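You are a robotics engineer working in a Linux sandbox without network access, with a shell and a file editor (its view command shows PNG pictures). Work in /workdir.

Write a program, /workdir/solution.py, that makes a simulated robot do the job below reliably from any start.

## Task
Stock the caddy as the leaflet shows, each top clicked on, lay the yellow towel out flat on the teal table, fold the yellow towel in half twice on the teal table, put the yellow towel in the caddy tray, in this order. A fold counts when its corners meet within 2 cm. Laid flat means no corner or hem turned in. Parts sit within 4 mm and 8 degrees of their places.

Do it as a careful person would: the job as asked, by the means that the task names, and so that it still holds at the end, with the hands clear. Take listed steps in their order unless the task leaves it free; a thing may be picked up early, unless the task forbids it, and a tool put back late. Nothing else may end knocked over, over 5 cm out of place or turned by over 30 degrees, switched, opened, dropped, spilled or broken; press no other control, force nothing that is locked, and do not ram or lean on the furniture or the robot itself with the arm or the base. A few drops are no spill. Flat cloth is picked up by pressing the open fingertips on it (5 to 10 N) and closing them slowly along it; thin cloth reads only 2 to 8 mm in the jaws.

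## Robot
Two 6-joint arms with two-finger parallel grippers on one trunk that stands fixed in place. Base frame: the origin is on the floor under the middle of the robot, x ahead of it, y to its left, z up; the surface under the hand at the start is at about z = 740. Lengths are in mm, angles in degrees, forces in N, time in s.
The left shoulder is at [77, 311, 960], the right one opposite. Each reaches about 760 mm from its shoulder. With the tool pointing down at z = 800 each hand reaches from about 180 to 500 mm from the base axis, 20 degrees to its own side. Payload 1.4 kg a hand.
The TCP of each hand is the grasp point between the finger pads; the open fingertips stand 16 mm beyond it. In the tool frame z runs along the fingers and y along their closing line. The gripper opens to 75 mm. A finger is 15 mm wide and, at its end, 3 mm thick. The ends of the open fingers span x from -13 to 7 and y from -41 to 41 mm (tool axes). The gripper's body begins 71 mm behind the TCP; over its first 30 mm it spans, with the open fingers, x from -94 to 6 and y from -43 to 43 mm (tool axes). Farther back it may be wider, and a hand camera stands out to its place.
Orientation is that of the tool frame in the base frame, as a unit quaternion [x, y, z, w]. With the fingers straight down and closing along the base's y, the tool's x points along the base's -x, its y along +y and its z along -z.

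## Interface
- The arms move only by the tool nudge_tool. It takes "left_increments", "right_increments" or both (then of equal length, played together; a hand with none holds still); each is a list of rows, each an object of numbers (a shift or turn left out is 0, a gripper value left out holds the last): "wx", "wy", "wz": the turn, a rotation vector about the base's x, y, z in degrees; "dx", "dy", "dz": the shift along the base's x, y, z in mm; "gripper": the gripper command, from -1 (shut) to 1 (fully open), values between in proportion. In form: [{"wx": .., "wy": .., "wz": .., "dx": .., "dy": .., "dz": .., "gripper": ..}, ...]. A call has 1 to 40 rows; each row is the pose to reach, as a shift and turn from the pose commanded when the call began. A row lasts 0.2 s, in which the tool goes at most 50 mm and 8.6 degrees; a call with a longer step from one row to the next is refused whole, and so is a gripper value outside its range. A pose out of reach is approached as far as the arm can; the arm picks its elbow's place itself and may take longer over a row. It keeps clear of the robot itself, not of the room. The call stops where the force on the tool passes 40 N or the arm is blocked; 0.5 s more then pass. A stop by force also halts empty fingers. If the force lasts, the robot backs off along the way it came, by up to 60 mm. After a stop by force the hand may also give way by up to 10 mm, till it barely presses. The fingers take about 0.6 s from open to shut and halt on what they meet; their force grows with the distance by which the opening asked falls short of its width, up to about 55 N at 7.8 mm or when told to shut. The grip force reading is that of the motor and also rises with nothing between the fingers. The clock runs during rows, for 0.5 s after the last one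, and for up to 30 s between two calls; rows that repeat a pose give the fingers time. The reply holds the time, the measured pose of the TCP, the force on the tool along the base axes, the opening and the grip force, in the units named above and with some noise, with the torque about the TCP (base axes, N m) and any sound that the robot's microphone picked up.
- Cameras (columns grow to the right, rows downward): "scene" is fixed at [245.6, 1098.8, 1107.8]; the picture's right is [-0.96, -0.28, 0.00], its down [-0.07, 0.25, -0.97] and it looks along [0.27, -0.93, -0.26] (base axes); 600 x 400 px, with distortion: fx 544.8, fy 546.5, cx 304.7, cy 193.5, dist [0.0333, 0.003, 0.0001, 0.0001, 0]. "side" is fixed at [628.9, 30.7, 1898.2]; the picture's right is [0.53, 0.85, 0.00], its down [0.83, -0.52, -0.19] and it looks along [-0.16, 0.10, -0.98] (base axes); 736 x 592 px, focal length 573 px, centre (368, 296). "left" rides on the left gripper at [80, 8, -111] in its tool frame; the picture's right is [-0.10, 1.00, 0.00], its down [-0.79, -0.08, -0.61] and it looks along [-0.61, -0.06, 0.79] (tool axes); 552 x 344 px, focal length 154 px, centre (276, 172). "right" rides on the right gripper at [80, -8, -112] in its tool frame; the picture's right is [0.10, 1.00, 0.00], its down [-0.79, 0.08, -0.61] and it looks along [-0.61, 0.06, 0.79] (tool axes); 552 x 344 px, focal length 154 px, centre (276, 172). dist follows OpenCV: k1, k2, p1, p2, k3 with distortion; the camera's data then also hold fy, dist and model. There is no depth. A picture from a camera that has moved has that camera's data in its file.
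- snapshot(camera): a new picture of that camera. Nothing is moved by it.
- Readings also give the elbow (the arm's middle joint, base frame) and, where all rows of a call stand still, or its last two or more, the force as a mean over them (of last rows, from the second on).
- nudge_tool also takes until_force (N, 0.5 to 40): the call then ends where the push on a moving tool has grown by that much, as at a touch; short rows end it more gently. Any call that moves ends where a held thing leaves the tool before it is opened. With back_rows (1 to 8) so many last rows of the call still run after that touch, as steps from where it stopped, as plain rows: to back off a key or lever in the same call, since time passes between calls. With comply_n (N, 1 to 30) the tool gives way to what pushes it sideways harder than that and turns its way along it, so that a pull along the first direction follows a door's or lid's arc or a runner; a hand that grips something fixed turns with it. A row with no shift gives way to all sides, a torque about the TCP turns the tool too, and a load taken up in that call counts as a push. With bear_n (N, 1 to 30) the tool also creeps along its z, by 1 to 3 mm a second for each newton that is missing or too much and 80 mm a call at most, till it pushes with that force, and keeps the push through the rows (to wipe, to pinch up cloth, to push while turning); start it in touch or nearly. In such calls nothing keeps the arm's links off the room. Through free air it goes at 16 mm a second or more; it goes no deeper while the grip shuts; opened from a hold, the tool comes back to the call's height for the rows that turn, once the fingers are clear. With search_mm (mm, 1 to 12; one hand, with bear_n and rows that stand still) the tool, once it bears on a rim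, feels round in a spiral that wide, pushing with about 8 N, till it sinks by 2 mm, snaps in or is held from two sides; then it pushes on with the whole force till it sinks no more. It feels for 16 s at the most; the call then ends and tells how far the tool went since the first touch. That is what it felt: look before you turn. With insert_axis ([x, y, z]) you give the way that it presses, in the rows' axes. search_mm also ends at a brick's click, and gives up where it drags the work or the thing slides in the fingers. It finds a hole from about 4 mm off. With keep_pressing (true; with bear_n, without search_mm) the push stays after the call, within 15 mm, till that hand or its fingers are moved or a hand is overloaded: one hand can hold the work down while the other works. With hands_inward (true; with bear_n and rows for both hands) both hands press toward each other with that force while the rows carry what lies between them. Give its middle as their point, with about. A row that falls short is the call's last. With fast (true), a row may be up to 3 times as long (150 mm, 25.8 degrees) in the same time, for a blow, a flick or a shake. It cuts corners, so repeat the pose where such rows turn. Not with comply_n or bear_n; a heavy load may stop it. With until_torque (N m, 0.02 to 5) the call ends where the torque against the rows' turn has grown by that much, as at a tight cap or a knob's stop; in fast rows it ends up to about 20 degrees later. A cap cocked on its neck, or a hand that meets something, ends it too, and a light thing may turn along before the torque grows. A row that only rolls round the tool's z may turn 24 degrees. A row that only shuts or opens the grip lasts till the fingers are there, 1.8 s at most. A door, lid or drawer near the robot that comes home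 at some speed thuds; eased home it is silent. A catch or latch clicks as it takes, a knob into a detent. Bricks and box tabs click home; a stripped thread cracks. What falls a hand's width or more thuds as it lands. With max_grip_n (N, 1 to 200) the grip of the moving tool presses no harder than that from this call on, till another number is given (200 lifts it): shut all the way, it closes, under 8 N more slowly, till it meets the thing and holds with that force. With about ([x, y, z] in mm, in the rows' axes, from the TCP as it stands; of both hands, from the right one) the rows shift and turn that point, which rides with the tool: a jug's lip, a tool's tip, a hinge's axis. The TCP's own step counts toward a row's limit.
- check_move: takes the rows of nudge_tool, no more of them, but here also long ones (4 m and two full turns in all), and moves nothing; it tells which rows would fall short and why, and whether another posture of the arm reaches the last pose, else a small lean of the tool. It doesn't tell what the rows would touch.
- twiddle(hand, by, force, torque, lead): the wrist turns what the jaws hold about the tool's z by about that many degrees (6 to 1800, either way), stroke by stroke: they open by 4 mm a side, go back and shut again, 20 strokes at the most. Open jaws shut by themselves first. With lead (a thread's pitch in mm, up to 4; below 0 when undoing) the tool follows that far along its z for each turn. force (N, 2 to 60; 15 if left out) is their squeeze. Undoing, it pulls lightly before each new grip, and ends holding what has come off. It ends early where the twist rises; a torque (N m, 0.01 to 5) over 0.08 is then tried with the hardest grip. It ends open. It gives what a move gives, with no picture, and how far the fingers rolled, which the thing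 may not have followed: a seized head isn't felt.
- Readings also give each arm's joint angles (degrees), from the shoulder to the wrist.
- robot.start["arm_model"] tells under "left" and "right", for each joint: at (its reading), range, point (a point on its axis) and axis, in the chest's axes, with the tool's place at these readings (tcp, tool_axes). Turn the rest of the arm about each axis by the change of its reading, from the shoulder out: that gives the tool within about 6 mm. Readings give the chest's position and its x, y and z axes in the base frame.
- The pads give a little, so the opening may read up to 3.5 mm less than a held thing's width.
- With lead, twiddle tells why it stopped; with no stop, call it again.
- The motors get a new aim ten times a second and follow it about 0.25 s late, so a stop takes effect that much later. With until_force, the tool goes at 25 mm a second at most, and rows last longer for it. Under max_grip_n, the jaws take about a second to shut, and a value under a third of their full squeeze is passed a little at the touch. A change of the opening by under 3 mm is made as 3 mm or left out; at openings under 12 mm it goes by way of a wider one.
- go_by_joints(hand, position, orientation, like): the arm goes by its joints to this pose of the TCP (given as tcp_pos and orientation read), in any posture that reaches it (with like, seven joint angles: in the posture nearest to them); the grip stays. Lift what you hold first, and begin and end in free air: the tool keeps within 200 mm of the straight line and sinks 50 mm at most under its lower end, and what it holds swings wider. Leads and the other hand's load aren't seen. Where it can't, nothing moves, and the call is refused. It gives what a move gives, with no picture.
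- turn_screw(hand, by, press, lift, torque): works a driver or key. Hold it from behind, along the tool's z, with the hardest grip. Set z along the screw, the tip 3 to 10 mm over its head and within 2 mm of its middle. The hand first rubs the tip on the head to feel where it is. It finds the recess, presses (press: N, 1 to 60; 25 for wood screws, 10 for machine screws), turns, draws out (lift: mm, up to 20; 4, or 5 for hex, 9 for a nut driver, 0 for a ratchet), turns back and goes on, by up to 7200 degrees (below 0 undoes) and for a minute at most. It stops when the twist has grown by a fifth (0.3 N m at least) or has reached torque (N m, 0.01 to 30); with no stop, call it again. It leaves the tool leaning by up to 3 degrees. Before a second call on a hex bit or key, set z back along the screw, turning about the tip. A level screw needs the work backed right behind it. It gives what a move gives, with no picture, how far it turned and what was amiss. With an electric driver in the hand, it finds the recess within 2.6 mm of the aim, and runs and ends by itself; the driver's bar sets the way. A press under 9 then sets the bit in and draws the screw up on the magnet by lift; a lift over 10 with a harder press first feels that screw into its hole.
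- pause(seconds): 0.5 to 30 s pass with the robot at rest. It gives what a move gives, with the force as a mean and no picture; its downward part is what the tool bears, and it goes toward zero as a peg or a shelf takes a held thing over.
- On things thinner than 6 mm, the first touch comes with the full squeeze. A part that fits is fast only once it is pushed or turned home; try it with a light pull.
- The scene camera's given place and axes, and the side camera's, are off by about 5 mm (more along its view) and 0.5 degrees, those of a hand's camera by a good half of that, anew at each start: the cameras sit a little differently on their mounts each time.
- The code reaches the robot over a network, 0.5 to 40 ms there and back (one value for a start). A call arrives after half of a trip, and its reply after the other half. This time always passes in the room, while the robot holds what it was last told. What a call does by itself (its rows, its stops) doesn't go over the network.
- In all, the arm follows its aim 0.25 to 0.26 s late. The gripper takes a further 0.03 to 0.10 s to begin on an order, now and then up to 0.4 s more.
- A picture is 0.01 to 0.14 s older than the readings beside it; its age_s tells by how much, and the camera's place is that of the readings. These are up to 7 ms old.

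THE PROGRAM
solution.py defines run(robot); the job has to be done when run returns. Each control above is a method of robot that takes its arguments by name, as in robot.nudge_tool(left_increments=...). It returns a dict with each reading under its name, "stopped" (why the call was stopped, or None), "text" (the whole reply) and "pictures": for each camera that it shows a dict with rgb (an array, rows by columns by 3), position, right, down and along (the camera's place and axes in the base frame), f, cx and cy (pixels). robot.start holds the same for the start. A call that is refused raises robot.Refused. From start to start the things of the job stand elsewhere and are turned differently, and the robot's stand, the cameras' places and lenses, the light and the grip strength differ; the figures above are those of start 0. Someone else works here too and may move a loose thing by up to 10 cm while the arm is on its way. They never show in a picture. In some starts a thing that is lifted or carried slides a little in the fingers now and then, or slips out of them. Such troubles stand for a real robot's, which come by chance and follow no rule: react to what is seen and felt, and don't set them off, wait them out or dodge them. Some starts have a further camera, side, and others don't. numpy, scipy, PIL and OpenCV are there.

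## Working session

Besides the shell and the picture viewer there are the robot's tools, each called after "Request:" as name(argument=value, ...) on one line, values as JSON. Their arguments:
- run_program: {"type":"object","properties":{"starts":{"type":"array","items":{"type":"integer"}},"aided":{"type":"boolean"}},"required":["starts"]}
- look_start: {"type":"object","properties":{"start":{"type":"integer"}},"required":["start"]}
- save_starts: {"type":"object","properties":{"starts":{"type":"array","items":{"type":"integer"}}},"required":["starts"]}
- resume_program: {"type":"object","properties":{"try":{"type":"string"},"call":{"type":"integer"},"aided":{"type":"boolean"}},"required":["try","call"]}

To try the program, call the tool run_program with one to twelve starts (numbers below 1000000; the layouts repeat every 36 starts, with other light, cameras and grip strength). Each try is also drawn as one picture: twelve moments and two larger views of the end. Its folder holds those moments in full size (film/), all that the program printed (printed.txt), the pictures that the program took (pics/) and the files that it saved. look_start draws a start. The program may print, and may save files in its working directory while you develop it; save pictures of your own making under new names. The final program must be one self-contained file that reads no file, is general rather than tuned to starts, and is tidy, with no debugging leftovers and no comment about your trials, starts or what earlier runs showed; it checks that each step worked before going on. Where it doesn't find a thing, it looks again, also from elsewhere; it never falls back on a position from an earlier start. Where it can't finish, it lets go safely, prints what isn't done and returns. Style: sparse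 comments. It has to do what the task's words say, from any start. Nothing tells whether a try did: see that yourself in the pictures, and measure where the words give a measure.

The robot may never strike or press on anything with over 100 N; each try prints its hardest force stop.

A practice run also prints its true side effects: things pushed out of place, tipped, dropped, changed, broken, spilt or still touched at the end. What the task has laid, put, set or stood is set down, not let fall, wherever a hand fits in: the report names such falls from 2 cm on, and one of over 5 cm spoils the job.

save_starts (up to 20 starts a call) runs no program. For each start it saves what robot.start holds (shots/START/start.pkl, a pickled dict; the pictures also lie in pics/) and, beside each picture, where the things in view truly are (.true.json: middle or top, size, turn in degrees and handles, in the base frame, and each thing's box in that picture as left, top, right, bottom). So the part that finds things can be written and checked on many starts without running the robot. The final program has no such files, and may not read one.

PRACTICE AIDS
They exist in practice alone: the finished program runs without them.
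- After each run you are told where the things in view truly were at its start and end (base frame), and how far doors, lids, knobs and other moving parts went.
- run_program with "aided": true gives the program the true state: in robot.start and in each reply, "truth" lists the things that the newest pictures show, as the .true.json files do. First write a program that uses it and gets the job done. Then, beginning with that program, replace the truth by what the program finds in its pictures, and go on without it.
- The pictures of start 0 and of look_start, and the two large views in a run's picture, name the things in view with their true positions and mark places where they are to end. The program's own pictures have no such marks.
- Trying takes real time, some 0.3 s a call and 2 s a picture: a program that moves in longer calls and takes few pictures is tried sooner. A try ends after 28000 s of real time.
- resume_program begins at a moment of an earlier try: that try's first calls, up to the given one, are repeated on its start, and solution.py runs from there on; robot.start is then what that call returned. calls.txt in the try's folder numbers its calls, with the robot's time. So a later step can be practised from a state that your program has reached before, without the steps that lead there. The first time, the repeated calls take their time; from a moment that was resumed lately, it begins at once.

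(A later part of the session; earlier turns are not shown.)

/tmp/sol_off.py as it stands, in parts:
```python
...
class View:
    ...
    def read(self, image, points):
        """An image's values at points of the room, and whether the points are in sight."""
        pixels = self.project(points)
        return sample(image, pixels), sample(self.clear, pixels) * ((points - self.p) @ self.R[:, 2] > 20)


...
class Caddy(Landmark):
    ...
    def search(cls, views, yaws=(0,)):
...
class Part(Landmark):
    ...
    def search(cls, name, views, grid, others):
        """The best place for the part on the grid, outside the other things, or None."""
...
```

```bash
cd /workdir; cat > t77.py <<'EOF'
import re,glob,sys,numpy as np
np.set_printoptions(precision=0,suppress=True,linewidth=220)
def pts(l): return np.array([list(map(float,x)) for x in re.findall(r'\((-?\d+) (-?\d+) (-?\d+)\)',l)])
for pat in sys.argv[1:]:
  for run in sorted(glob.glob('runs/'+pat),key=lambda s:(s.split('_')[0],int(s.split('start')[1]))):
    L=open(run+'/notes.txt').read().splitlines()
    for i,l in enumerate(L):
        if 'checkpoint stow' not in l: continue
        c=pts([x for x in L[:i] if '] shape' in x][-1]); o=np.argsort(c[:,2]); 
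        s=''; 
        for x in L[i+1:]:
            if 'checkpoint' in x: break
            m=re.search(r'take left yaw (-?\d+) tilt (\d+) al \S+ bite (\d+) \[ *(\S+) +(\S+) *\] moved \[ *(\S+) +(\S+) *\]',x)
            if m:
                xy=np.array([float(m[4])+float(m[6]),float(m[5])+float(m[7])]); s+='t%2s b%s x%3d y-hem %s z%s'%(m[2],m[3],xy[0],' '.join('%3d'%v for v in c[o,1]-xy[1]),' '.join('%2d'%v for v in c[o,2]))
            m=re.search(r'shut \[\(([\d.]+), array\(\[([^\]]*)\]\), np.float64\(([^)]*)',x)
            if m: s+=' w%5s [%s] F%4s'%(m[1],' '.join('%4.1f'%float(v) for v in m[2].split(',')),m[3])
            m=re.search(r"\] (taken|carried|in tray) \[\('left', ([\d.]+)",x)
            if m:
                s+=' %4s'%m[2]
                if m[1]=='taken': s+=' z'+' '.join('%2d'%v for v in pts(x)[o,2])
            m=re.search(r'\] end .*SPREAD ([\d.]+)',x)
            if m: s+=' S%3d'%float(m[1])
        if s: print('%-8s'%run[5:].replace('start',''),s)
EOF
python3 t77.py '03[1-7]*'
```

```text
032_38   t10 b55 x324 y-hem -15 -13 -15  -3 z 6 11 14 18 w  8.6 [ 2.1 -2.2  5.6] F 4.4  8.6 z23 22 40 25  7.9  7.9 S 31
032_40   t10 b55 x325 y-hem -19 -18   0 -13 z 5  9 22 24 w 11.8 [ 2.5 -2.8  7.5] F 5.2 11.8 z 4 18 44 50 10.8 10.3 S 20
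032_47   t10 b55 x328 y-hem  -3  -2 -14  -5 z10 12 12 24 w  9.3 [ 0.6 -0.4  6.3] F 5.2  9.0 z19 23 43 36  8.7  8.4 S 37
032_49   t10 b55 x341 y-hem  -4 -15 -20 -21 z 5  8  9 19 w  9.3 [ 4.2 -0.9  5.9] F 6.1  9.1 z26  7 23 41  8.6  8.6 S 22
032_51   t10 b55 x318 y-hem -10  -1  -8  -6 z 3  8 16 19 w  9.4 [ 0.4  0.8  2.2] F 4.1  9.4 z 8 14 43 35  9.2  8.7 S 32
032_53   t10 b55 x293 y-hem  -2  -3   0 -13 z 3  9 14 16 w 10.3 [ 3.1 -2.3  5.0] F 5.0 10.1 z 7 16 25 37  9.7  9.5 S 36
032_56   t10 b55 x327 y-hem  -8  -4  -9  -3 z 3  9 10 16 w 10.7 [ 4.8 -0.3  5.2] F 4.2 10.5 z 7 15 39 22  9.8  9.8 S 30
032_63   t10 b55 x355 y-hem -17 -12  -5  -8 z 3 11 15 26 w  9.7 [ 2.0 -0.4  5.4] F 5.7  9.4 z16 18 26 58  9.0  8.6 S 20
032_69   t10 b55 x322 y-hem  -9  -4  -2 -12 z 3  8 14 21 w 11.0 [ 3.3 -2.1  5.1] F 5.2 11.0 z 7 19 26 44 10.8 10.3 S 23
033_73   t10 b55 x328 y-hem -23 -18  -4 -13 z 3 11 16 25 w  8.9 [ 2.6 -1.9  6.6] F 4.9  8.9 z 3 12 21 49  8.4  8.4 S 27
033_74   t10 b55 x318 y-hem -16 -14  -6 -15 z 3  9 13 25 w 10.8 [ 2.6 -0.9  6.2] F 4.7 10.8 z 5 15 24 53 10.4 10.0 S 15
033_76   t10 b55 x322 y-hem  -7  -8  -5 -13 z 3  4 10 21 w 10.8 [ 2.2 -2.3  7.2] F 5.0 10.7 z11 17 27 47 10.1  9.8 S 23
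033_77   t10 b55 x324 y-hem -21 -13  -3  -6 z 7  9 11 22 w  8.2 [ 3.3 -1.5  6.3] F 6.2  8.2 z 7 24 23 49  7.9  7.7 S 21
033_79   t10 b55 x340 y-hem -11  -6  -3  -5 z 3 13 20 25 w 10.6 [ 4.9 -2.9  7.5] F 4.7 10.6 z 9 18 30 52  9.9  9.7 S 15
033_80   t10 b55 x342 y-hem  -5  -2  -2 -11 z 3  8 21 26 w 11.2 [ 5.0 -4.7  8.0] F 4.8 10.9 z 7 18 25 51 10.6 10.2 S 14
033_85   t10 b55 x339 y-hem -19  -6 -25 -18 z 3  6  9 27 w  8.7 [ 1.6 -1.1  5.5] F 5.3  8.7 z 3 17 19 48  8.1  8.1 S 25
033_99   t16 b55 x360 y-hem  -7  -4 -10 -16 z 4 15 15 28 w 10.6 [ 2.2 -1.9  6.0] F 4.4 10.6 z 7 26 20 55  9.9  9.5 S 16
033_141  t16 b55 x353 y-hem  -3  -1 -10  -1 z 3  9 23 24 w 10.5 [ 4.8 -0.1  5.6] F 4.5 10.5 z 8 18 46 27 10.1 10.1 S 13
034_112  t16 b55 x371 y-hem -15 -15  -1 -10 z 4 14 23 28 w 10.1 [ 2.1 -4.1  8.3] F 6.1 10.1 z 7 19 26 51  9.4  9.4 S 17
034_130  t10 b55 x313 y-hem -10  -9  -2 -13 z 3 10 13 24 w 11.0 [ 3.6 -2.3  6.2] F 4.4 11.0 z 6 16 30 47 10.6 10.4 S 20
034_146  t10 b55 x345 y-hem  -5   0  -3  -8 z 3 10 20 27 w 11.6 [ 3.0 -0.6  4.9] F 6.0 11.2 z 8 16 41 52 10.6 10.6 S 22
035_220  t10 b55 x335 y-hem -10 -11   0 -14 z 4 12 14 23 w 11.2 [ 2.4 -3.1  6.6] F 4.3 10.9 z 4 17 26 46 10.2 10.2 S 22
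035_223  t10 b55 x336 y-hem  -9  -8  -8  -9 z 3 18 24 29 w 11.1 [ 1.8 -0.8  4.5] F 5.0 10.8 z 6 14 29 47 10.3 10.3 S 13
035_228  t10 b55 x358 y-hem  -7 -12   0 -14 z 5 17 24 28 w 11.0 [ 5.6 -1.7  4.9] F 3.7 10.6 z 7 17 21 43 10.6 10.3 S 17
035_229  t10 b55 x326 y-hem  -9 -12  -1 -13 z 6 14 22 23 w 10.7 [ 2.6 -3.1  5.0] F 4.2 10.7 z 3 16 25 50 10.0 10.0 S 22
035_231  t10 b55 x342 y-hem -14  -3 -19 -15 z 3  8  9 22 w 11.2 [ 0.4 -2.4  6.1] F 4.2 10.9 z 4 20 17 49 10.2  9.9 S 21
035_234  t10 b55 x362 y-hem  -5  -4  -3 -12 z 3  9 15 23 w 10.9 [ 4.2  1.1  5.5] F 3.9 10.9 z 8 14 26 50 10.4 10.0 S 12
035_236  t10 b55 x353 y-hem  -3  -9  -3 -16 z 3  8 11 23 w  9.4 [ 4.3 -1.3  6.1] F 6.3  9.4 z 5 28 34 44  9.1  9.1 S 17
035_238  t10 b55 x321 y-hem -17 -19  -1 -14 z 3  9 21 25 w 11.0 [ 1.4 -2.9  6.5] F 4.9 11.0 z 3 18 47 48 10.3  9.9 S 22
035_243  t10 b55 x360 y-hem  -9  -3  -4  -9 z 3 14 21 25 w 10.7 [ 6.0 -1.2  5.5] F 2.7 10.6 z 8 15 27 53 10.1 10.0 S 13
035_246  t10 b55 x355 y-hem  -6  -6  -4 -12 z 3 10 16 22 w 10.8 [ 3.0 -0.4  5.7] F 3.8 10.5 z 8 16 26 50 10.2  9.9 S 16
036_252  t10 b55 x337 y-hem -13  -8  -1  -5 z 3 11 17 23 w 10.4 [ 6.8 -3.4  7.5] F 7.5 10.4 z 7 16 26 49  9.6  9.6 S 26
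036_253  t10 b55 x342 y-hem  -8  -7  -1 -13 z 3  9 11 24 w 10.4 [ 3.0  0.5  5.4] F 3.7 10.4 z 6 15 20 48  9.9  9.6 S 12
036_255  t10 b55 x325 y-hem -11  -5  -8  -9 z 3  8 13 31 w 10.9 [ 2.2 -0.1  4.8] F 4.0 10.9 z 6 19 28 55 10.1  9.8 S 11
036_257  t10 b55 x320 y-hem -11  -3  -6 -12 z 6 11 21 27 w 10.9 [ 2.6  0.2  3.9] F 4.8 10.7 z 7 19 28 50 10.0  9.7 S 12
036_258  t10 b55 x337 y-hem -12  -5  -4 -13 z 3 11 19 23 w 10.4 [ 3.2 -2.5  6.4] F 5.1 10.4 z10 16 25 51  9.8  9.5 S 14
036_260  t10 b55 x316 y-hem -17 -14  -3 -17 z 5 11 20 24 w 10.8 [ 3.9 -2.0  6.5] F 4.4 10.8 z 8 12 22 49 10.3 10.1 S 21
036_261  t10 b55 x320 y-hem  -9  -6  -5  -9 z 3  8 16 27 w 10.8 [ 2.9 -0.6  5.8] F 5.7 10.8 z 5 20 27 52 10.2  9.9 S 13
036_262  t10 b55 x363 y-hem  -6  -2  -1  -3 z 3 15 21 29 w 10.5 [ 5.3  0.7  5.2] F 5.7 10.5 z10 19 28 54  9.7  9.4 S 10
036_263  t10 b55 x351 y-hem  -2  -5   1 -13 z 3  9 14 24 w 10.8 [ 3.0 -1.4  4.5] F 6.2 10.8 z 3 15 15 45 10.1 10.1 S 16
036_266  t10 b55 x327 y-hem -10  -4  -2  -4 z 4  7 13 27 w 11.0 [ 5.5 -2.6  7.7] F 5.1 11.0 z 9 20 26 50 10.3  9.9 S 12
036_269  t10 b55 x308 y-hem  -6  -5  -2  -9 z 3  8 14 26 w 11.0 [ 3.6 -0.0  5.0] F 4.8 11.0 z 8 21 27 52 10.3 10.1 S 11
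037_256  t10 b55 x344 y-hem -13  -4  -8  -8 z 3 11 19 24 w  8.6 [ 1.5 -0.6  5.7] F 2.4  8.6 z 5 11 17 48  8.4  8.4 S115
037_271  t10 b55 x362 y-hem  -7  -7  -7  -4 z 3 15 22 26 w 10.9 [ 3.2  1.0  5.2] F 4.3 10.5 z 8 19 29 50 10.1 10.1 S 13
037_274  t10 b55 x326 y-hem  -7  -1  -1 -13 z 3  8 14 24 w 11.2 [ 1.0  0.5  4.3] F 3.8 10.5 z 7 14 20 46  9.3  9.0 S 44
037_275  t10 b55 x320 y-hem  -7  -5  -3 -12 z 3  8 16 26 w 10.8 [ 2.3 -2.0  5.7] F 4.6 10.8 z 8 16 21 55 10.0 10.0 S 12
037_277  t16 b55 x356 y-hem -13 -14  -7 -15 z 3 12 20 24 w 10.9 [ 5.8 -2.9  6.8] F 4.7 10.9 z 7 17 22 51 10.3  9.9 S 16
037_279  t10 b55 x346 y-hem  -9  -4  -4  -4 z 3 13 19 25 w  9.1 [ 2.4  0.5  4.5] F 5.1  8.7 z11 17 23 42  8.4  8.4 S 34
037_283  t10 b55 x345 y-hem  -8  -2  -7  -4 z 3 14 16 25 w 10.5 [ 4.8 -2.6  5.4] F 4.5 10.4 z 8 14 44 53 10.0 10.0 S 16
037_284  t10 b55 x353 y-hem  -6   0  -3  -1 z 3  8 14 23 w  9.2 [ 2.1  0.1  5.8] F 5.2  8.9 z 8  9 18 49  8.9  8.9 S 17
037_285  t10 b55 x303 y-hem -11 -15  -6 -15 z 3  8  8 25 w 10.8 [ 0.9 -1.3  3.8] F 3.9 10.5 z 5 31 17 45 10.2  9.9 S 14
037_286  t10 b55 x341 y-hem  -6 -10  -3 -15 z 3 12 21 22 w 10.8 [ 3.4 -0.9  7.4] F 5.2 10.8 z 5 17 31 49 10.2 10.0 S 20
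037_287  t10 b55 x356 y-hem  -2  -4  -2  -8 z 3 15 20 25 w 10.9 [ 5.0  0.5  5.1] F 4.8 10.9 z 7 17 29 52 10.1 10.1 S 13
```

```bash
cd /workdir; ls; wc -l src/*.py; cat src/j_fold.py
```

```text
__pycache__
brief.py
build.py
cache
calib.pkl
common.py
crops.py
dev.py
dump.py
e1.py
e2.py
e3.py
e33.py
e34.py
e35.py
e40.py
e41.py
e42.py
e43.py
e44.py
ed.py
ff.py
fs.py
geo.py
kin.py
last.sh
layout.txt
leaflets.pkl
mk.sh
mock.py
off.py
overs.pkl
pics
pics.py
plot.py
res.sh
rp.py
runs
rv.py
samples.py
sheet.py
sheet2.py
shots
solution.py
src
src_v008
src_v011
src_v013
src_v026
src_v027
src_v031
src_v032
src_v034
src_v035
start0
surveys.py
t1.py
t10.py
t11.py
t12.py
t13.py
t14.py
t15.py
t16.py
t17.py
t18.py
t19.py
t2.py
t20.py
t21.py
t22.py
t23.py
t24.py
t25.py
t26.py
t27.py
t28.py
t29.py
t3.py
t30.py
t31.py
t32.py
t33.py
t34.py
t35.py
t36.py
t37.py
t38.py
t39.py
t4.py
t40.py
t41.py
t42.py
t43.py
t44.py
t45.py
t46.py
t47.py
t48.py
t49.py
t5.py
t50.py
t51.py
t52.py
t53.py
t54.py
t6.py
t60.py
t61.py
t62.py
t63.py
t64.py
t65.py
t66.py
t67.py
t68.py
t69.py
t7.py
t70.py
t71.py
t72.py
t73.py
t74.py
t75.py
t76.py
t77.py
t8.py
t9.py
tail_fold.py
tail_pinch.py
tail_ring.py
tail_s.py
tail_stow.py
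tail_survey.py
tail_t.py
tail_x.py
tv.py
v
views_0270.pkl
views_0281.pkl
views_0284.pkl
views_0298.pkl
views_0318.pkl
views_0526.pkl
vis0.py
vs.py
   214 src/a_base.py
   242 src/b_view.py
   280 src/c_scene.py
   280 src/d_parts.py
   210 src/e_motion.py
   223 src/f_look.py
   300 src/g_stock.py
   162 src/h_shape.py
   278 src/i_towel.py
   418 src/j_fold.py
    15 src/y_main.py
   136 src/z_dev.py
  2758 total


class Folder(Handler):
    """Lays the towel flat, folds it twice and puts it in the tray."""

    SHORT = 14.0
    # The fingertips' x, y and height from the tray's middle, and the hand's lean and tilt.
    STOWING = [(55, -55, 270, 5, 15), (55, -74, 195, 5, 15), (15, -78, 160, 5, 10), (-35, -78, 125, 5, 5), (-48, -61, 103, 12, 0),
               (-48, -18, 85, 25, -5), (-48, 22, 55, 37, -5), (-48, 45, 24, 39, -5)]

    def __init__(self, cell):
        super().__init__(cell)
        self.folds, self.tries = 0, 0
        self.dropped, self.near_misses = np.zeros((0, 2)), 0

    def run(self):
        setbacks = 0
        for count in range(45):
            if count > 11: break  #dev
            checkpoint(self, "pass")  #dev
            try:
                if self.advance():
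                    return
            except Failure:
                note("FAILURE", traceback.format_exc()[-300:])  #dev
                setbacks += 1
                if setbacks > 3:
                    raise
                self.cell.withdraw()
        raise Failure("the towel would not come out right")

    def advance(self):
        """Looks how the towel lies and takes the step that is due. Returns whether the job is done."""
        self.look(160 if self.folds else 200)
        self.tries += 1
        if self.is_flat() and self.fold_once():
            self.folds, self.tries, self.near_misses = 1, 0, 0
        elif self.folds and self.tries < 6 and self.is_folded(1):
            if not self.draw_aside():
                self.folds = 2
                self.fold_again()
        elif self.folds == 2 and self.tries < 9 and self.is_folded(2):
            return self.stow() and self.is_stowed()
        else:
            self.folds = 0
            if not (self.is_folded(1, 35) or self.is_folded(2, 35)) or not self.peel():
                self.improve()
        return False

    def bounds(self):
        """How far left the towel may lie, and the x of its far hem when it is laid out."""
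        far = max(self.cell.near_edge() + Shape.SIDE + 24, 600.0)
        limit = min(self.scene.caddy.world([[-113, -148, 0], [113, -148, 0]])[:, 1].min() - 45, 100)
        while self.scene.leaflet and self.scene.leaflet.gap(at_height((far - 20, limit), 0)) < 75:
            limit -= 5
        return limit, far

    def is_flat(self):
        quad, sides, stray = self.shape.measure()
        note("flat?", sides, "stray", stray, "area", self.shape.area / Shape.SIDE ** 2, quad and np.array([c.angle for c in quad]))  #dev
        return np.abs(sides - 328).max() < 18 and stray < 12.5 and self.shape.area > 0.955 * Shape.SIDE ** 2

    def is_folded(self, folds, slack=0):
        """Whether the outline is that of the towel folded so often; layers that miss each other make it larger."""
        box = np.array([corner.xy for corner in self.shape.box()])
        sides = np.sort(norm(box[:2] - box[1:3], axis=1))
        note("folded?", folds, sides, "fill %.3f" % (self.shape.area / sides.prod())) if not slack else None  #dev
        return (np.abs(sides - ((168, 337) if folds == 1 else (168, 177))) < np.add(slack, (13, 15))).all() and (
            self.shape.area > (0.91 - slack / 300) * sides.prod())

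    def promise(self, a, b):
        """How likely two corners of the outline are the ends of one hem, and a hem that wasn't just tried."""
        count, distance = len(self.shape.outline), norm(a.xy - b.xy)
        rim = Shape.STEP * min((a.index - b.index) % count, (b.index - a.index) % count)
        straight = np.exp(-((distance - Shape.SIDE) / 20) ** 2 - ((rim - distance) / 20) ** 2)
        again = all((norm(self.dropped - corner.xy, axis=1) < 70).any() for corner in (a, b))
        return (a.likeness + b.likeness + 0.8 * min(distance / Shape.SIDE, 1) + straight * a.likeness * b.likeness
                - max(rim - Shape.SIDE - 30, 0) / 150 - max(distance - Shape.SIDE - 15, 0) / 40 - 0.8 * again)

    def improve(self):
        shape, (limit, far) = self.shape, self.bounds()
        corners = shape.corners(160)
        pairs = sorted(((self.promise(*two), two) for two in itertools.combinations(corners, 2)
                        if norm(two[0].xy - two[1].xy) > 120), key=lambda item: -item[0])
        shift = np.array([far - 170 - shape.centre[0], limit - shape.outline[:, 1].max()])
        options = []
        for promise, two in pairs[:6]:
            if options and promise < max(option[0] for option in options):
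                break
            left, right = sorted(two, key=lambda corner: -corner.xy[1])
            if left.xy[1] - right.xy[1] > max(0.34 * norm(left.xy - right.xy), 90):
                cost, grips = self.pair((left, right), bearing(left.xy - right.xy) - 90)
                note("pair", promise, left.xy, right.xy, cost)  #dev
                if grips:
                    options.append((promise - cost / 100 - 0.15 * (not self.trails(grips)), grips))
        merit, grips = max(options, key=lambda option: option[0], default=(-9, None))
        self.dropped = np.zeros((0, 2))
        if grips and merit > pairs[0][0] - 0.6:
            self.hang_out(grips)
        elif norm(shift) > 60:
            self.drag(sorted(corners, key=lambda corner: 0.5 * max(corner.angle - 100, 0) - corner.xy @ unit(shift)), shift)
        elif grips:
            self.hang_out(grips)
        else:
            arm, grip = self.take_any(sorted(corners, key=lambda corner: -corner.likeness))
            if grip:
                self.spill(arm, grip)

    def take_any(self, corners, shift=0.0):
        """Pinches the first of these corners that a hand reaches."""
        for corner in corners:
            options = [(cost + norm(corner.xy + shift - arm.model.base[:2]) / 20, arm, grip) for arm in self.cell.arms
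                       for cost, grip in self.grips(arm, corner, corner.bite, 0.8 * (corner.angle > 125))[:1]]
            if options:
                cost, arm, grip = min(options, key=lambda option: option[0])
                return arm, self.take_one(arm, [(cost, grip)])
        raise Failure("the towel is out of reach")

    def drag(self, corners, shift):
        arm, grip = self.take_any(corners, shift)
        note("drag", arm.side, grip and grip.xy, shift)  #dev
        if grip:
            end = grip.xy + shift
            self.steer({arm: [(xy, 18, grip.yaw) for xy in line(grip.anchor, end, 5)[1:]] + [(end, 7, grip.yaw)]})
            self.let_go({arm: -grip.corner.inward})
            self.last = self.last + shift

    def peel(self):
        """Opens a folded towel: skims it lower and lower till the uppermost corner is caught, and hangs it by that."""
        corner = self.loose_corner(self.shape)
        options = [(cost + 10 * (arm is self.left), arm, grip) for arm in self.cell.arms
                   for cost, grip in self.grips(arm, corner, 40, 0.6)[:1]]
        for level in (22, 16, 9, 5)[2 * (self.shape.area > 0.4 * Shape.SIDE ** 2):] if options else ():
            cost, arm, grip = min(options, key=lambda option: option[0])
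            note("peel", arm.side, level)  #dev
            grip = self.take_one(arm, [(cost, grip.at(corner.xy, level))])
            if grip:
                self.spill(arm, grip)
                return True
        return False

    def spill(self, arm, grip):
        """Lifts the towel with one hand till it hangs free, and trails it down onto the table."""
        limit, far = self.bounds()
        start, end = np.array([(far - 200, limit - 165 - 110 * arm.sign), (far - 200, limit - 165 + 130 * arm.sign)])
        places = [(grip.xy, 200), (grip.xy, 350), (grip.xy, 460), (start, 460), (start, 350)]
        places += [(xy, height) for xy, height in zip(line(start, end, 5)[1:], (260, 170, 80, 8))]
        if self.steer({arm: [(xy, height, grip.yaw) for xy, height in places]}):
            self.let_go({arm: unit(end - start)}, 15)
        else:
            self.abandon([arm])
        self.last = (start + end) / 2

    def trails(self, grips):
        """Whether the cloth lies on the robot's side of the hands, once these are side by side."""
        left, right = grips[self.left].corner, grips[self.right].corner
        return cross(left.xy - right.xy, left.inward + right.inward) > 0

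    def hang_out(self, grips):
        """Lifts the towel with both hands, draws it taut between them and drags it down onto the table.

        A curled hem tucks itself under each time, so where little is amiss every third drag goes the other way.
        """
        grips = self.take(grips)
        if grips is None:
            return
        self.near_misses = (self.near_misses + 1) * (self.shape.area > 0.85 * Shape.SIDE ** 2)
        left, right = grips[self.left].anchor, grips[self.right].anchor
        middle, span, across = (left + right) / 2, norm(left - right), bearing(left - right)
        turned, (limit, far) = wrap(90 - across), self.bounds()

        def places(stations):
            return {arm: [(np.array(centre) + arm.sign * width / 2 * heading(across + share * turned), height,
                           grips[arm].yaw + share * turned) for centre, width, height, share in stations] for arm in grips}

        top = np.array([far - 290, limit - Shape.SIDE / 2])
        rise = [(middle + t * (top - middle), span, height, t) for t, height in ((0, 60), (0.25, 170), (0.6, 290), (1, 370))]
        good = self.steer(places(rise), 28)
        for _ in range(9):
            if not good:
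                break
            asked = span + 22
            top[1] = limit - 20 - max(asked, 290) / 2
            good = self.steer(places([(top, asked, 370, 1)]), 12, 2)
            span = norm(self.tip(self.left) - self.tip(self.right))
            if span < asked - 9:
                break
        note("stretch", asked, span, self.left.force, self.right.force) if good else None  #dev
        held(self, grips, "taut")  #dev
        y, drop = top[1], 325 if span < 360 else 255
        contrary = self.near_misses > 0 and self.near_misses % 3 == 0
        way = 1 if span < 360 and self.trails(grips) != contrary else -1
        start, end = (max(far - 410, 215), far - 22) if way > 0 else (far - 270 + drop, far - 318)
        stations = [((start, y), span, drop + 12, 1)]
        stations += [((x, y), span, height, 1) for x, height in line((start, drop + 12), (end - 35 * way, 25), 7)[1:]]
        note("lay", way, start, end)  #dev
        if good and self.steer(places(stations[:1]), 22, 3) and self.steer(places(stations[1:] + [((end, y), span, 7, 1)]), 20):
            held(self, grips, "laid")  #dev
            self.dropped = np.array([self.tip(arm)[:2] for arm in grips])
            self.let_go({arm: unit(np.array([way * (span < 360), arm.sign])) for arm in grips}, 18)
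            self.last = np.array([end - way * drop * 0.45, y])
        else:
            self.abandon(grips)

    @staticmethod
    def arch(rim, anchor, goal, height):
        """The way of a fold that lays the rim onto the goal, and the fingertips' path as (progress, xy, height)."""
        way = unit(goal - rim)
        end = anchor + 2 * ((rim + goal) / 2 - anchor) @ way * way
        apex = 0.42 * norm(end - anchor)
        return way, [(t, anchor + t * (end - anchor), max(rise * apex, height))
                     for t, rise in ((0.1, 0.3), (0.3, 0.72), (0.45, 1), (0.55, 1), (0.75, 0.65), (0.95, 0.25), (1, 0))]

    def turn_over(self, arm, grip, goal):
        """The poses that fold a gripped corner onto the goal, and the way that corner then points."""
        way, path = self.arch(grip.corner.xy, grip.anchor, goal, 13)
        twist, options = np.clip(grip.yaw + 2 * wrap(bearing(way) - grip.yaw - 90, 180), -108, 108) - grip.yaw, []
        for share in (1, 0.75, 0.5, 0.25, 0):
            poses = [self.posture(arm, xy, height, grip.yaw + share * twist * min(1.2 * t, 1)) for t, xy, height in path]
            options.append((min(self.room(poses[4:] + [(poses[-1][0] + np.r_[25 * way, -7], poses[-1][1])]), 22), share, poses))
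            if options[-1][0] == 22:
                break
        note("arch", arm.side, "twist", twist, share, 0, "end", path[-1][1])  #dev
        return max(options)[2], 2 * (grip.corner.inward @ way) * way - grip.corner.inward

    def fold_once(self):
        """Folds the far hem onto the near one. Returns False where the towel doesn't lie right for that.

        The upper half is laid a little to the left, as it will be the inner one of the second fold.
        """
        quad = self.shape.quad()
        k = int(np.argmax([quad[k].xy[0] + quad[k - 1].xy[0] for k in range(4)]))
        far, near = (quad[k], quad[k - 1]), np.array([quad[k - 3].xy, quad[k - 2].xy])
        yaw, away = bearing(far[0].xy - far[1].xy) - 90, heading(bearing(near[0] - near[1]) - 90)
        grips = self.pair(far, yaw, 35.0)[1]
        note("fold plans", yaw, bool(grips), near[:, 0] - self.cell.near_edge())  #dev
        if not grips or abs(yaw) > 15 or near[:, 0].min() < max(self.cell.near_edge() + 8, 230):
            return False
        if self.take(grips):
            ways = self.lay_over(grips, near, away)
            if ways:
                held(self, grips, "over")  #dev
                self.let_go(ways)
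                self.last = (self.last + near.mean(0)) / 2
            else:
                self.abandon(grips)
        return True

    def lay_over(self, grips, near, away):
        """Lays the upper half down, and again till the crease is midway, since the pinches take up more or less cloth.

        It is lifted each time, as it would else drag the lower half along, and taken right back where it went too far.
        Returns the ways the corners point.
        """
        short, dragged = np.full(2, self.SHORT), np.full(2, 2.0)
        back, first = {arm: [] for arm in grips}, 0
        for _ in range(4):
            arches = {arm: self.turn_over(arm, grips[arm], goal + gap * away + [0, 7]) for arm, goal, gap in zip(grips, near, short)}
            if not self.carry({arm: back[arm] + poses[first:] for arm, (poses, _) in arches.items()}, 16, 2):
                return None
            views = [self.snap(arm) for arm in grips]
            hem = edge_beyond(views, near, -away, 5, 25, self.cell.near_edge())
            crease = edge_beyond(views, near + 163 * away, away, 12, 110)
            dragged = np.where(np.isnan(hem), dragged, hem)
            lack = 2 * (np.where(np.isnan(crease), crease[::-1], crease) + dragged) + [8, 6]
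            lack = np.where(np.isnan(lack), short, lack)
            note("lay over", short, "hem", hem, "crease", crease, "lack", lack)  #dev
            held(self, [], "laid over")  #dev
            if -15 < lack.min() and lack.max() < 11:
                break
            first = 4 if lack.min() > -15 else 0
            short = short - np.clip(0.9 * lack, -20, 32)
            back = {arm: poses[first:6][::-1] + [grips[arm].pose(14, 0)] * (first == 0) for arm, (poses, _) in arches.items()}
        return {arm: way for arm, (_, way) in arches.items()}

    @staticmethod
    def ends(shape, aside=0.0):
        """Places on the right and on the left end of the strip, so far from their middles toward its far side."""
        box = shape.box()
        middles = sorted(((a.xy + b.xy) / 2 for a, b in zip(box, box[1:] + box[:1])), key=lambda xy: xy[1])[::3]
        across = heading(bearing(middles[1] - middles[0]) - 90)
        return [Corner(xy + aside * across, [heading(bearing(across) + way * k) for k in (1, 179)])
                for xy, way in zip(middles, (1, -1))]

    def take_end(self, aside):
        options = self.grips(self.right, self.ends(self.shape, aside)[0], 44, 0.99, pile=4.5, tilts=(10, 18, 25, 0))
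        return self.take_one(self.right, options, lambda shape: self.ends(shape, aside))

    def draw_aside(self):
        """Draws the strip to where the hands have room for the second fold. Returns False where it lies there."""
        right, left = self.ends(self.shape)
        shift = np.array([395, min(self.scene.caddy.xy[1] - 295, -148)]) - left.xy
        if shift[1] > -18:
            return False
        shift[0] = np.clip(shift[0], shift[1] / 2, -shift[1] / 2)
        grip = self.take_end(np.clip(120 * cross(left.inward, shift) / (left.inward @ shift), -48, 48))
        note("aside", left.xy, shift, bearing(right.inward))  #dev
        if grip:
            self.last = self.last + shift
            if self.carry({self.right: [tip_pose(grip.anchor + t * shift, 12, grip.attitude(14 + 16 * t)) for t in (0.3, 0.6, 1)]}, 18):
                self.slip_off(self.right, left.inward, opening=32)
            else:
                self.abandon([self.right])
        return True

    def fold_again(self):
        """Folds the strip's right end onto its left one.

        The hand holds it nearer to the loose corners, which would else flop over; the crease is stiffer.
        """
        checkpoint(self, "fold again")  #dev
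        pose = self.cell.vantage(self.left, self.ends(self.shape, -25)[1].xy, 170)
        if pose and not self.cell.go(self.left, *pose, OPEN):
            self.views.append(self.snap(self.left))
            self.shape = Shape(self.views, self.shape.grid, self.scene.caddy)
            show(self, "closer")  #dev
        arm, goal = self.right, self.ends(self.shape, -25)[1].xy
        grip = self.take_end(-25)
        if grip is None:
            return
        way, path = self.arch(grip.anchor - 29 * grip.corner.inward, grip.anchor, goal + [1, 5], 13)
        poses = [tip_pose(xy, height, grip.attitude(14 - 59 * min(1.2 * t, 1))) for t, xy, height in path]
        note("bends", [int(arm.model.bend(*pose)) for pose in poses], self.room(poses), "goal", goal, "end", path[-1][1])  #dev
        if not self.carry({arm: poses}, 14):
            return self.abandon([arm])
        held(self, [arm], "over")  #dev
        self.slip_off(arm, way)
        self.last = goal - Shape.SIDE / 4 * way

    @staticmethod
    def loose_corner(shape):
        return max(shape.box(), key=lambda corner: corner.xy[1] - corner.xy[0])

    def left_hem(self, shape, along):
        """The place on the folded towel's left hems that is so far from its loose corners."""
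        corner = self.loose_corner(shape)
        inward, hem = sorted(corner.edges, key=lambda edge: edge[1])
        return [Corner(corner.xy + along * hem, [heading(bearing(inward) + k) for k in (-89, 89)])]

    def into_tray(self):
        """Poses that sweep the hanging towel into the tray and lay it down from right to left, the same side up."""
        caddy, poses = self.scene.caddy, []
        yaw = np.degrees(caddy.pose[2])
        for x, y, height, lean, tilt in self.STOWING:
            xy = caddy.world(Caddy.TRAY + np.array([x, y, 0]))[:2]
            options = [tip_pose(xy, height, swung(attitude(yaw, tilt + more), heading(yaw - 90), lean))
                       for more in (0, -4, 5, -8, 10, 15, 20)]
            poses.append(max(options, key=lambda pose: min(self.left.model.bend(*pose), 45) + 4 * min(self.room([pose], 12), 12)))
        if min(self.left.model.bend(*pose) for pose in poses) < 20 or self.room(poses, 12) < 3:
            raise Failure("the tray is out of reach")
        return poses, heading(yaw + 90)

    def stow(self):
        """Lifts the folded towel next to its corners, so that they stay together, and lays it into the tray.

        Returns whether it was lifted.
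        """
        checkpoint(self, "stow")  #dev
        arm = self.left
        for along in (35, 50, 65, 80):
            options = self.grips(arm, self.left_hem(self.shape, along)[0], 55, 0.99, pile=12, tilts=(10, 16, 22, 28, 5, 0))
            if options:
                break
        else:
            self.tries = 9
        grip = self.take_one(arm, options, lambda shape: self.left_hem(shape, along))
        if grip is None:
            return False
        lift = [tip_pose(grip.anchor + shift, height, grip.attitude(lean))
                for shift, height, lean in (((8, -8), 70, 38), ((15, -5), 150, 32), ((15, 40), 230, 30))]
        p, R = self.into_tray()[0][0]
        lift += [self.posture(arm, (x, y), 325, yaw)
                 for x, y, yaw in line([*grip.anchor + [15, 70], grip.yaw], [*p[:2], bearing(R[:, 1]) - 90], 8)]
        if not self.carry({arm: lift + [(p, R)]}, 20, 3):
            self.abandon([arm])
            return True
        self.cell.recheck_caddy(self.snap(arm))
        held(self, [arm], "carried")  #dev
        down, way = self.into_tray()
        note("bends", [int(arm.model.bend(*pose)) for pose in lift + down], self.room(down, 12), bearing(way))  #dev
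        self.carry({arm: down}, 14)
        held(self, [arm], "in tray")  #dev
        self.slip_off(arm, way, 1.0)
        return True

    def on_caddy(self):
        """The places on the caddy that the towel covers, counted from the tray's middle, and the area there."""
        caddy = self.scene.caddy
        tray = caddy.world(Caddy.TRAY)[:2]
        self.cell.park(self.right)
        self.views = []
        for shift, turned in (((-20, -10), 0), ((0, 30), -30)):
            pose = self.cell.vantage(self.left, tray + shift, 200, turned)
            if pose and not self.cell.go(self.left, *pose, OPEN):
                self.views.append(self.snap(self.left))
        grid = Grid(tray - 220, tray + 220, 3)
        yellow, seen = grid.average(self.views, lambda view: view.shade("yellow"), 30, 0.02)
        covered = cv2.morphologyEx(np.uint8((yellow > 0.5 * seen) & (seen > 0.5)), cv2.MORPH_OPEN, disc(2)) > 0
        self.last = tray; show(self, "end")  #dev
        return (caddy.local(grid.points(0)[covered]) - Caddy.TRAY)[:, :2], covered.sum() * grid.step ** 2

    def is_stowed(self):
        """Whether the towel lies folded in the tray. Where it lies there otherwise, it is taken out again."""
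        for _ in range(3):
            places, area = self.on_caddy()
            aside = np.abs(places).max(1, initial=0)
            note("stowed?", area ** 0.5, np.percentile(places, [1, 99], axis=0).T if area else "")  #dev
            if 135 ** 2 < area < 198 ** 2 and np.mean(aside < 116) > 0.97:
                return True
            return True  #dev
            if np.sum(aside < 65) < 100:
                break
            xy = self.scene.caddy.world(np.r_[np.median(places[aside < 65], axis=0), 0] + Caddy.TRAY)[:2]
            grip = Grip(Corner(xy + [0, 20], (heading(-45), heading(-135))), 0, 20, 45)
            if not self.cell.go(self.left, *grip.pose(70), grip.opening) and self.shut({self.left: grip}):
                self.spill(self.left, grip)
                break
        return False
```

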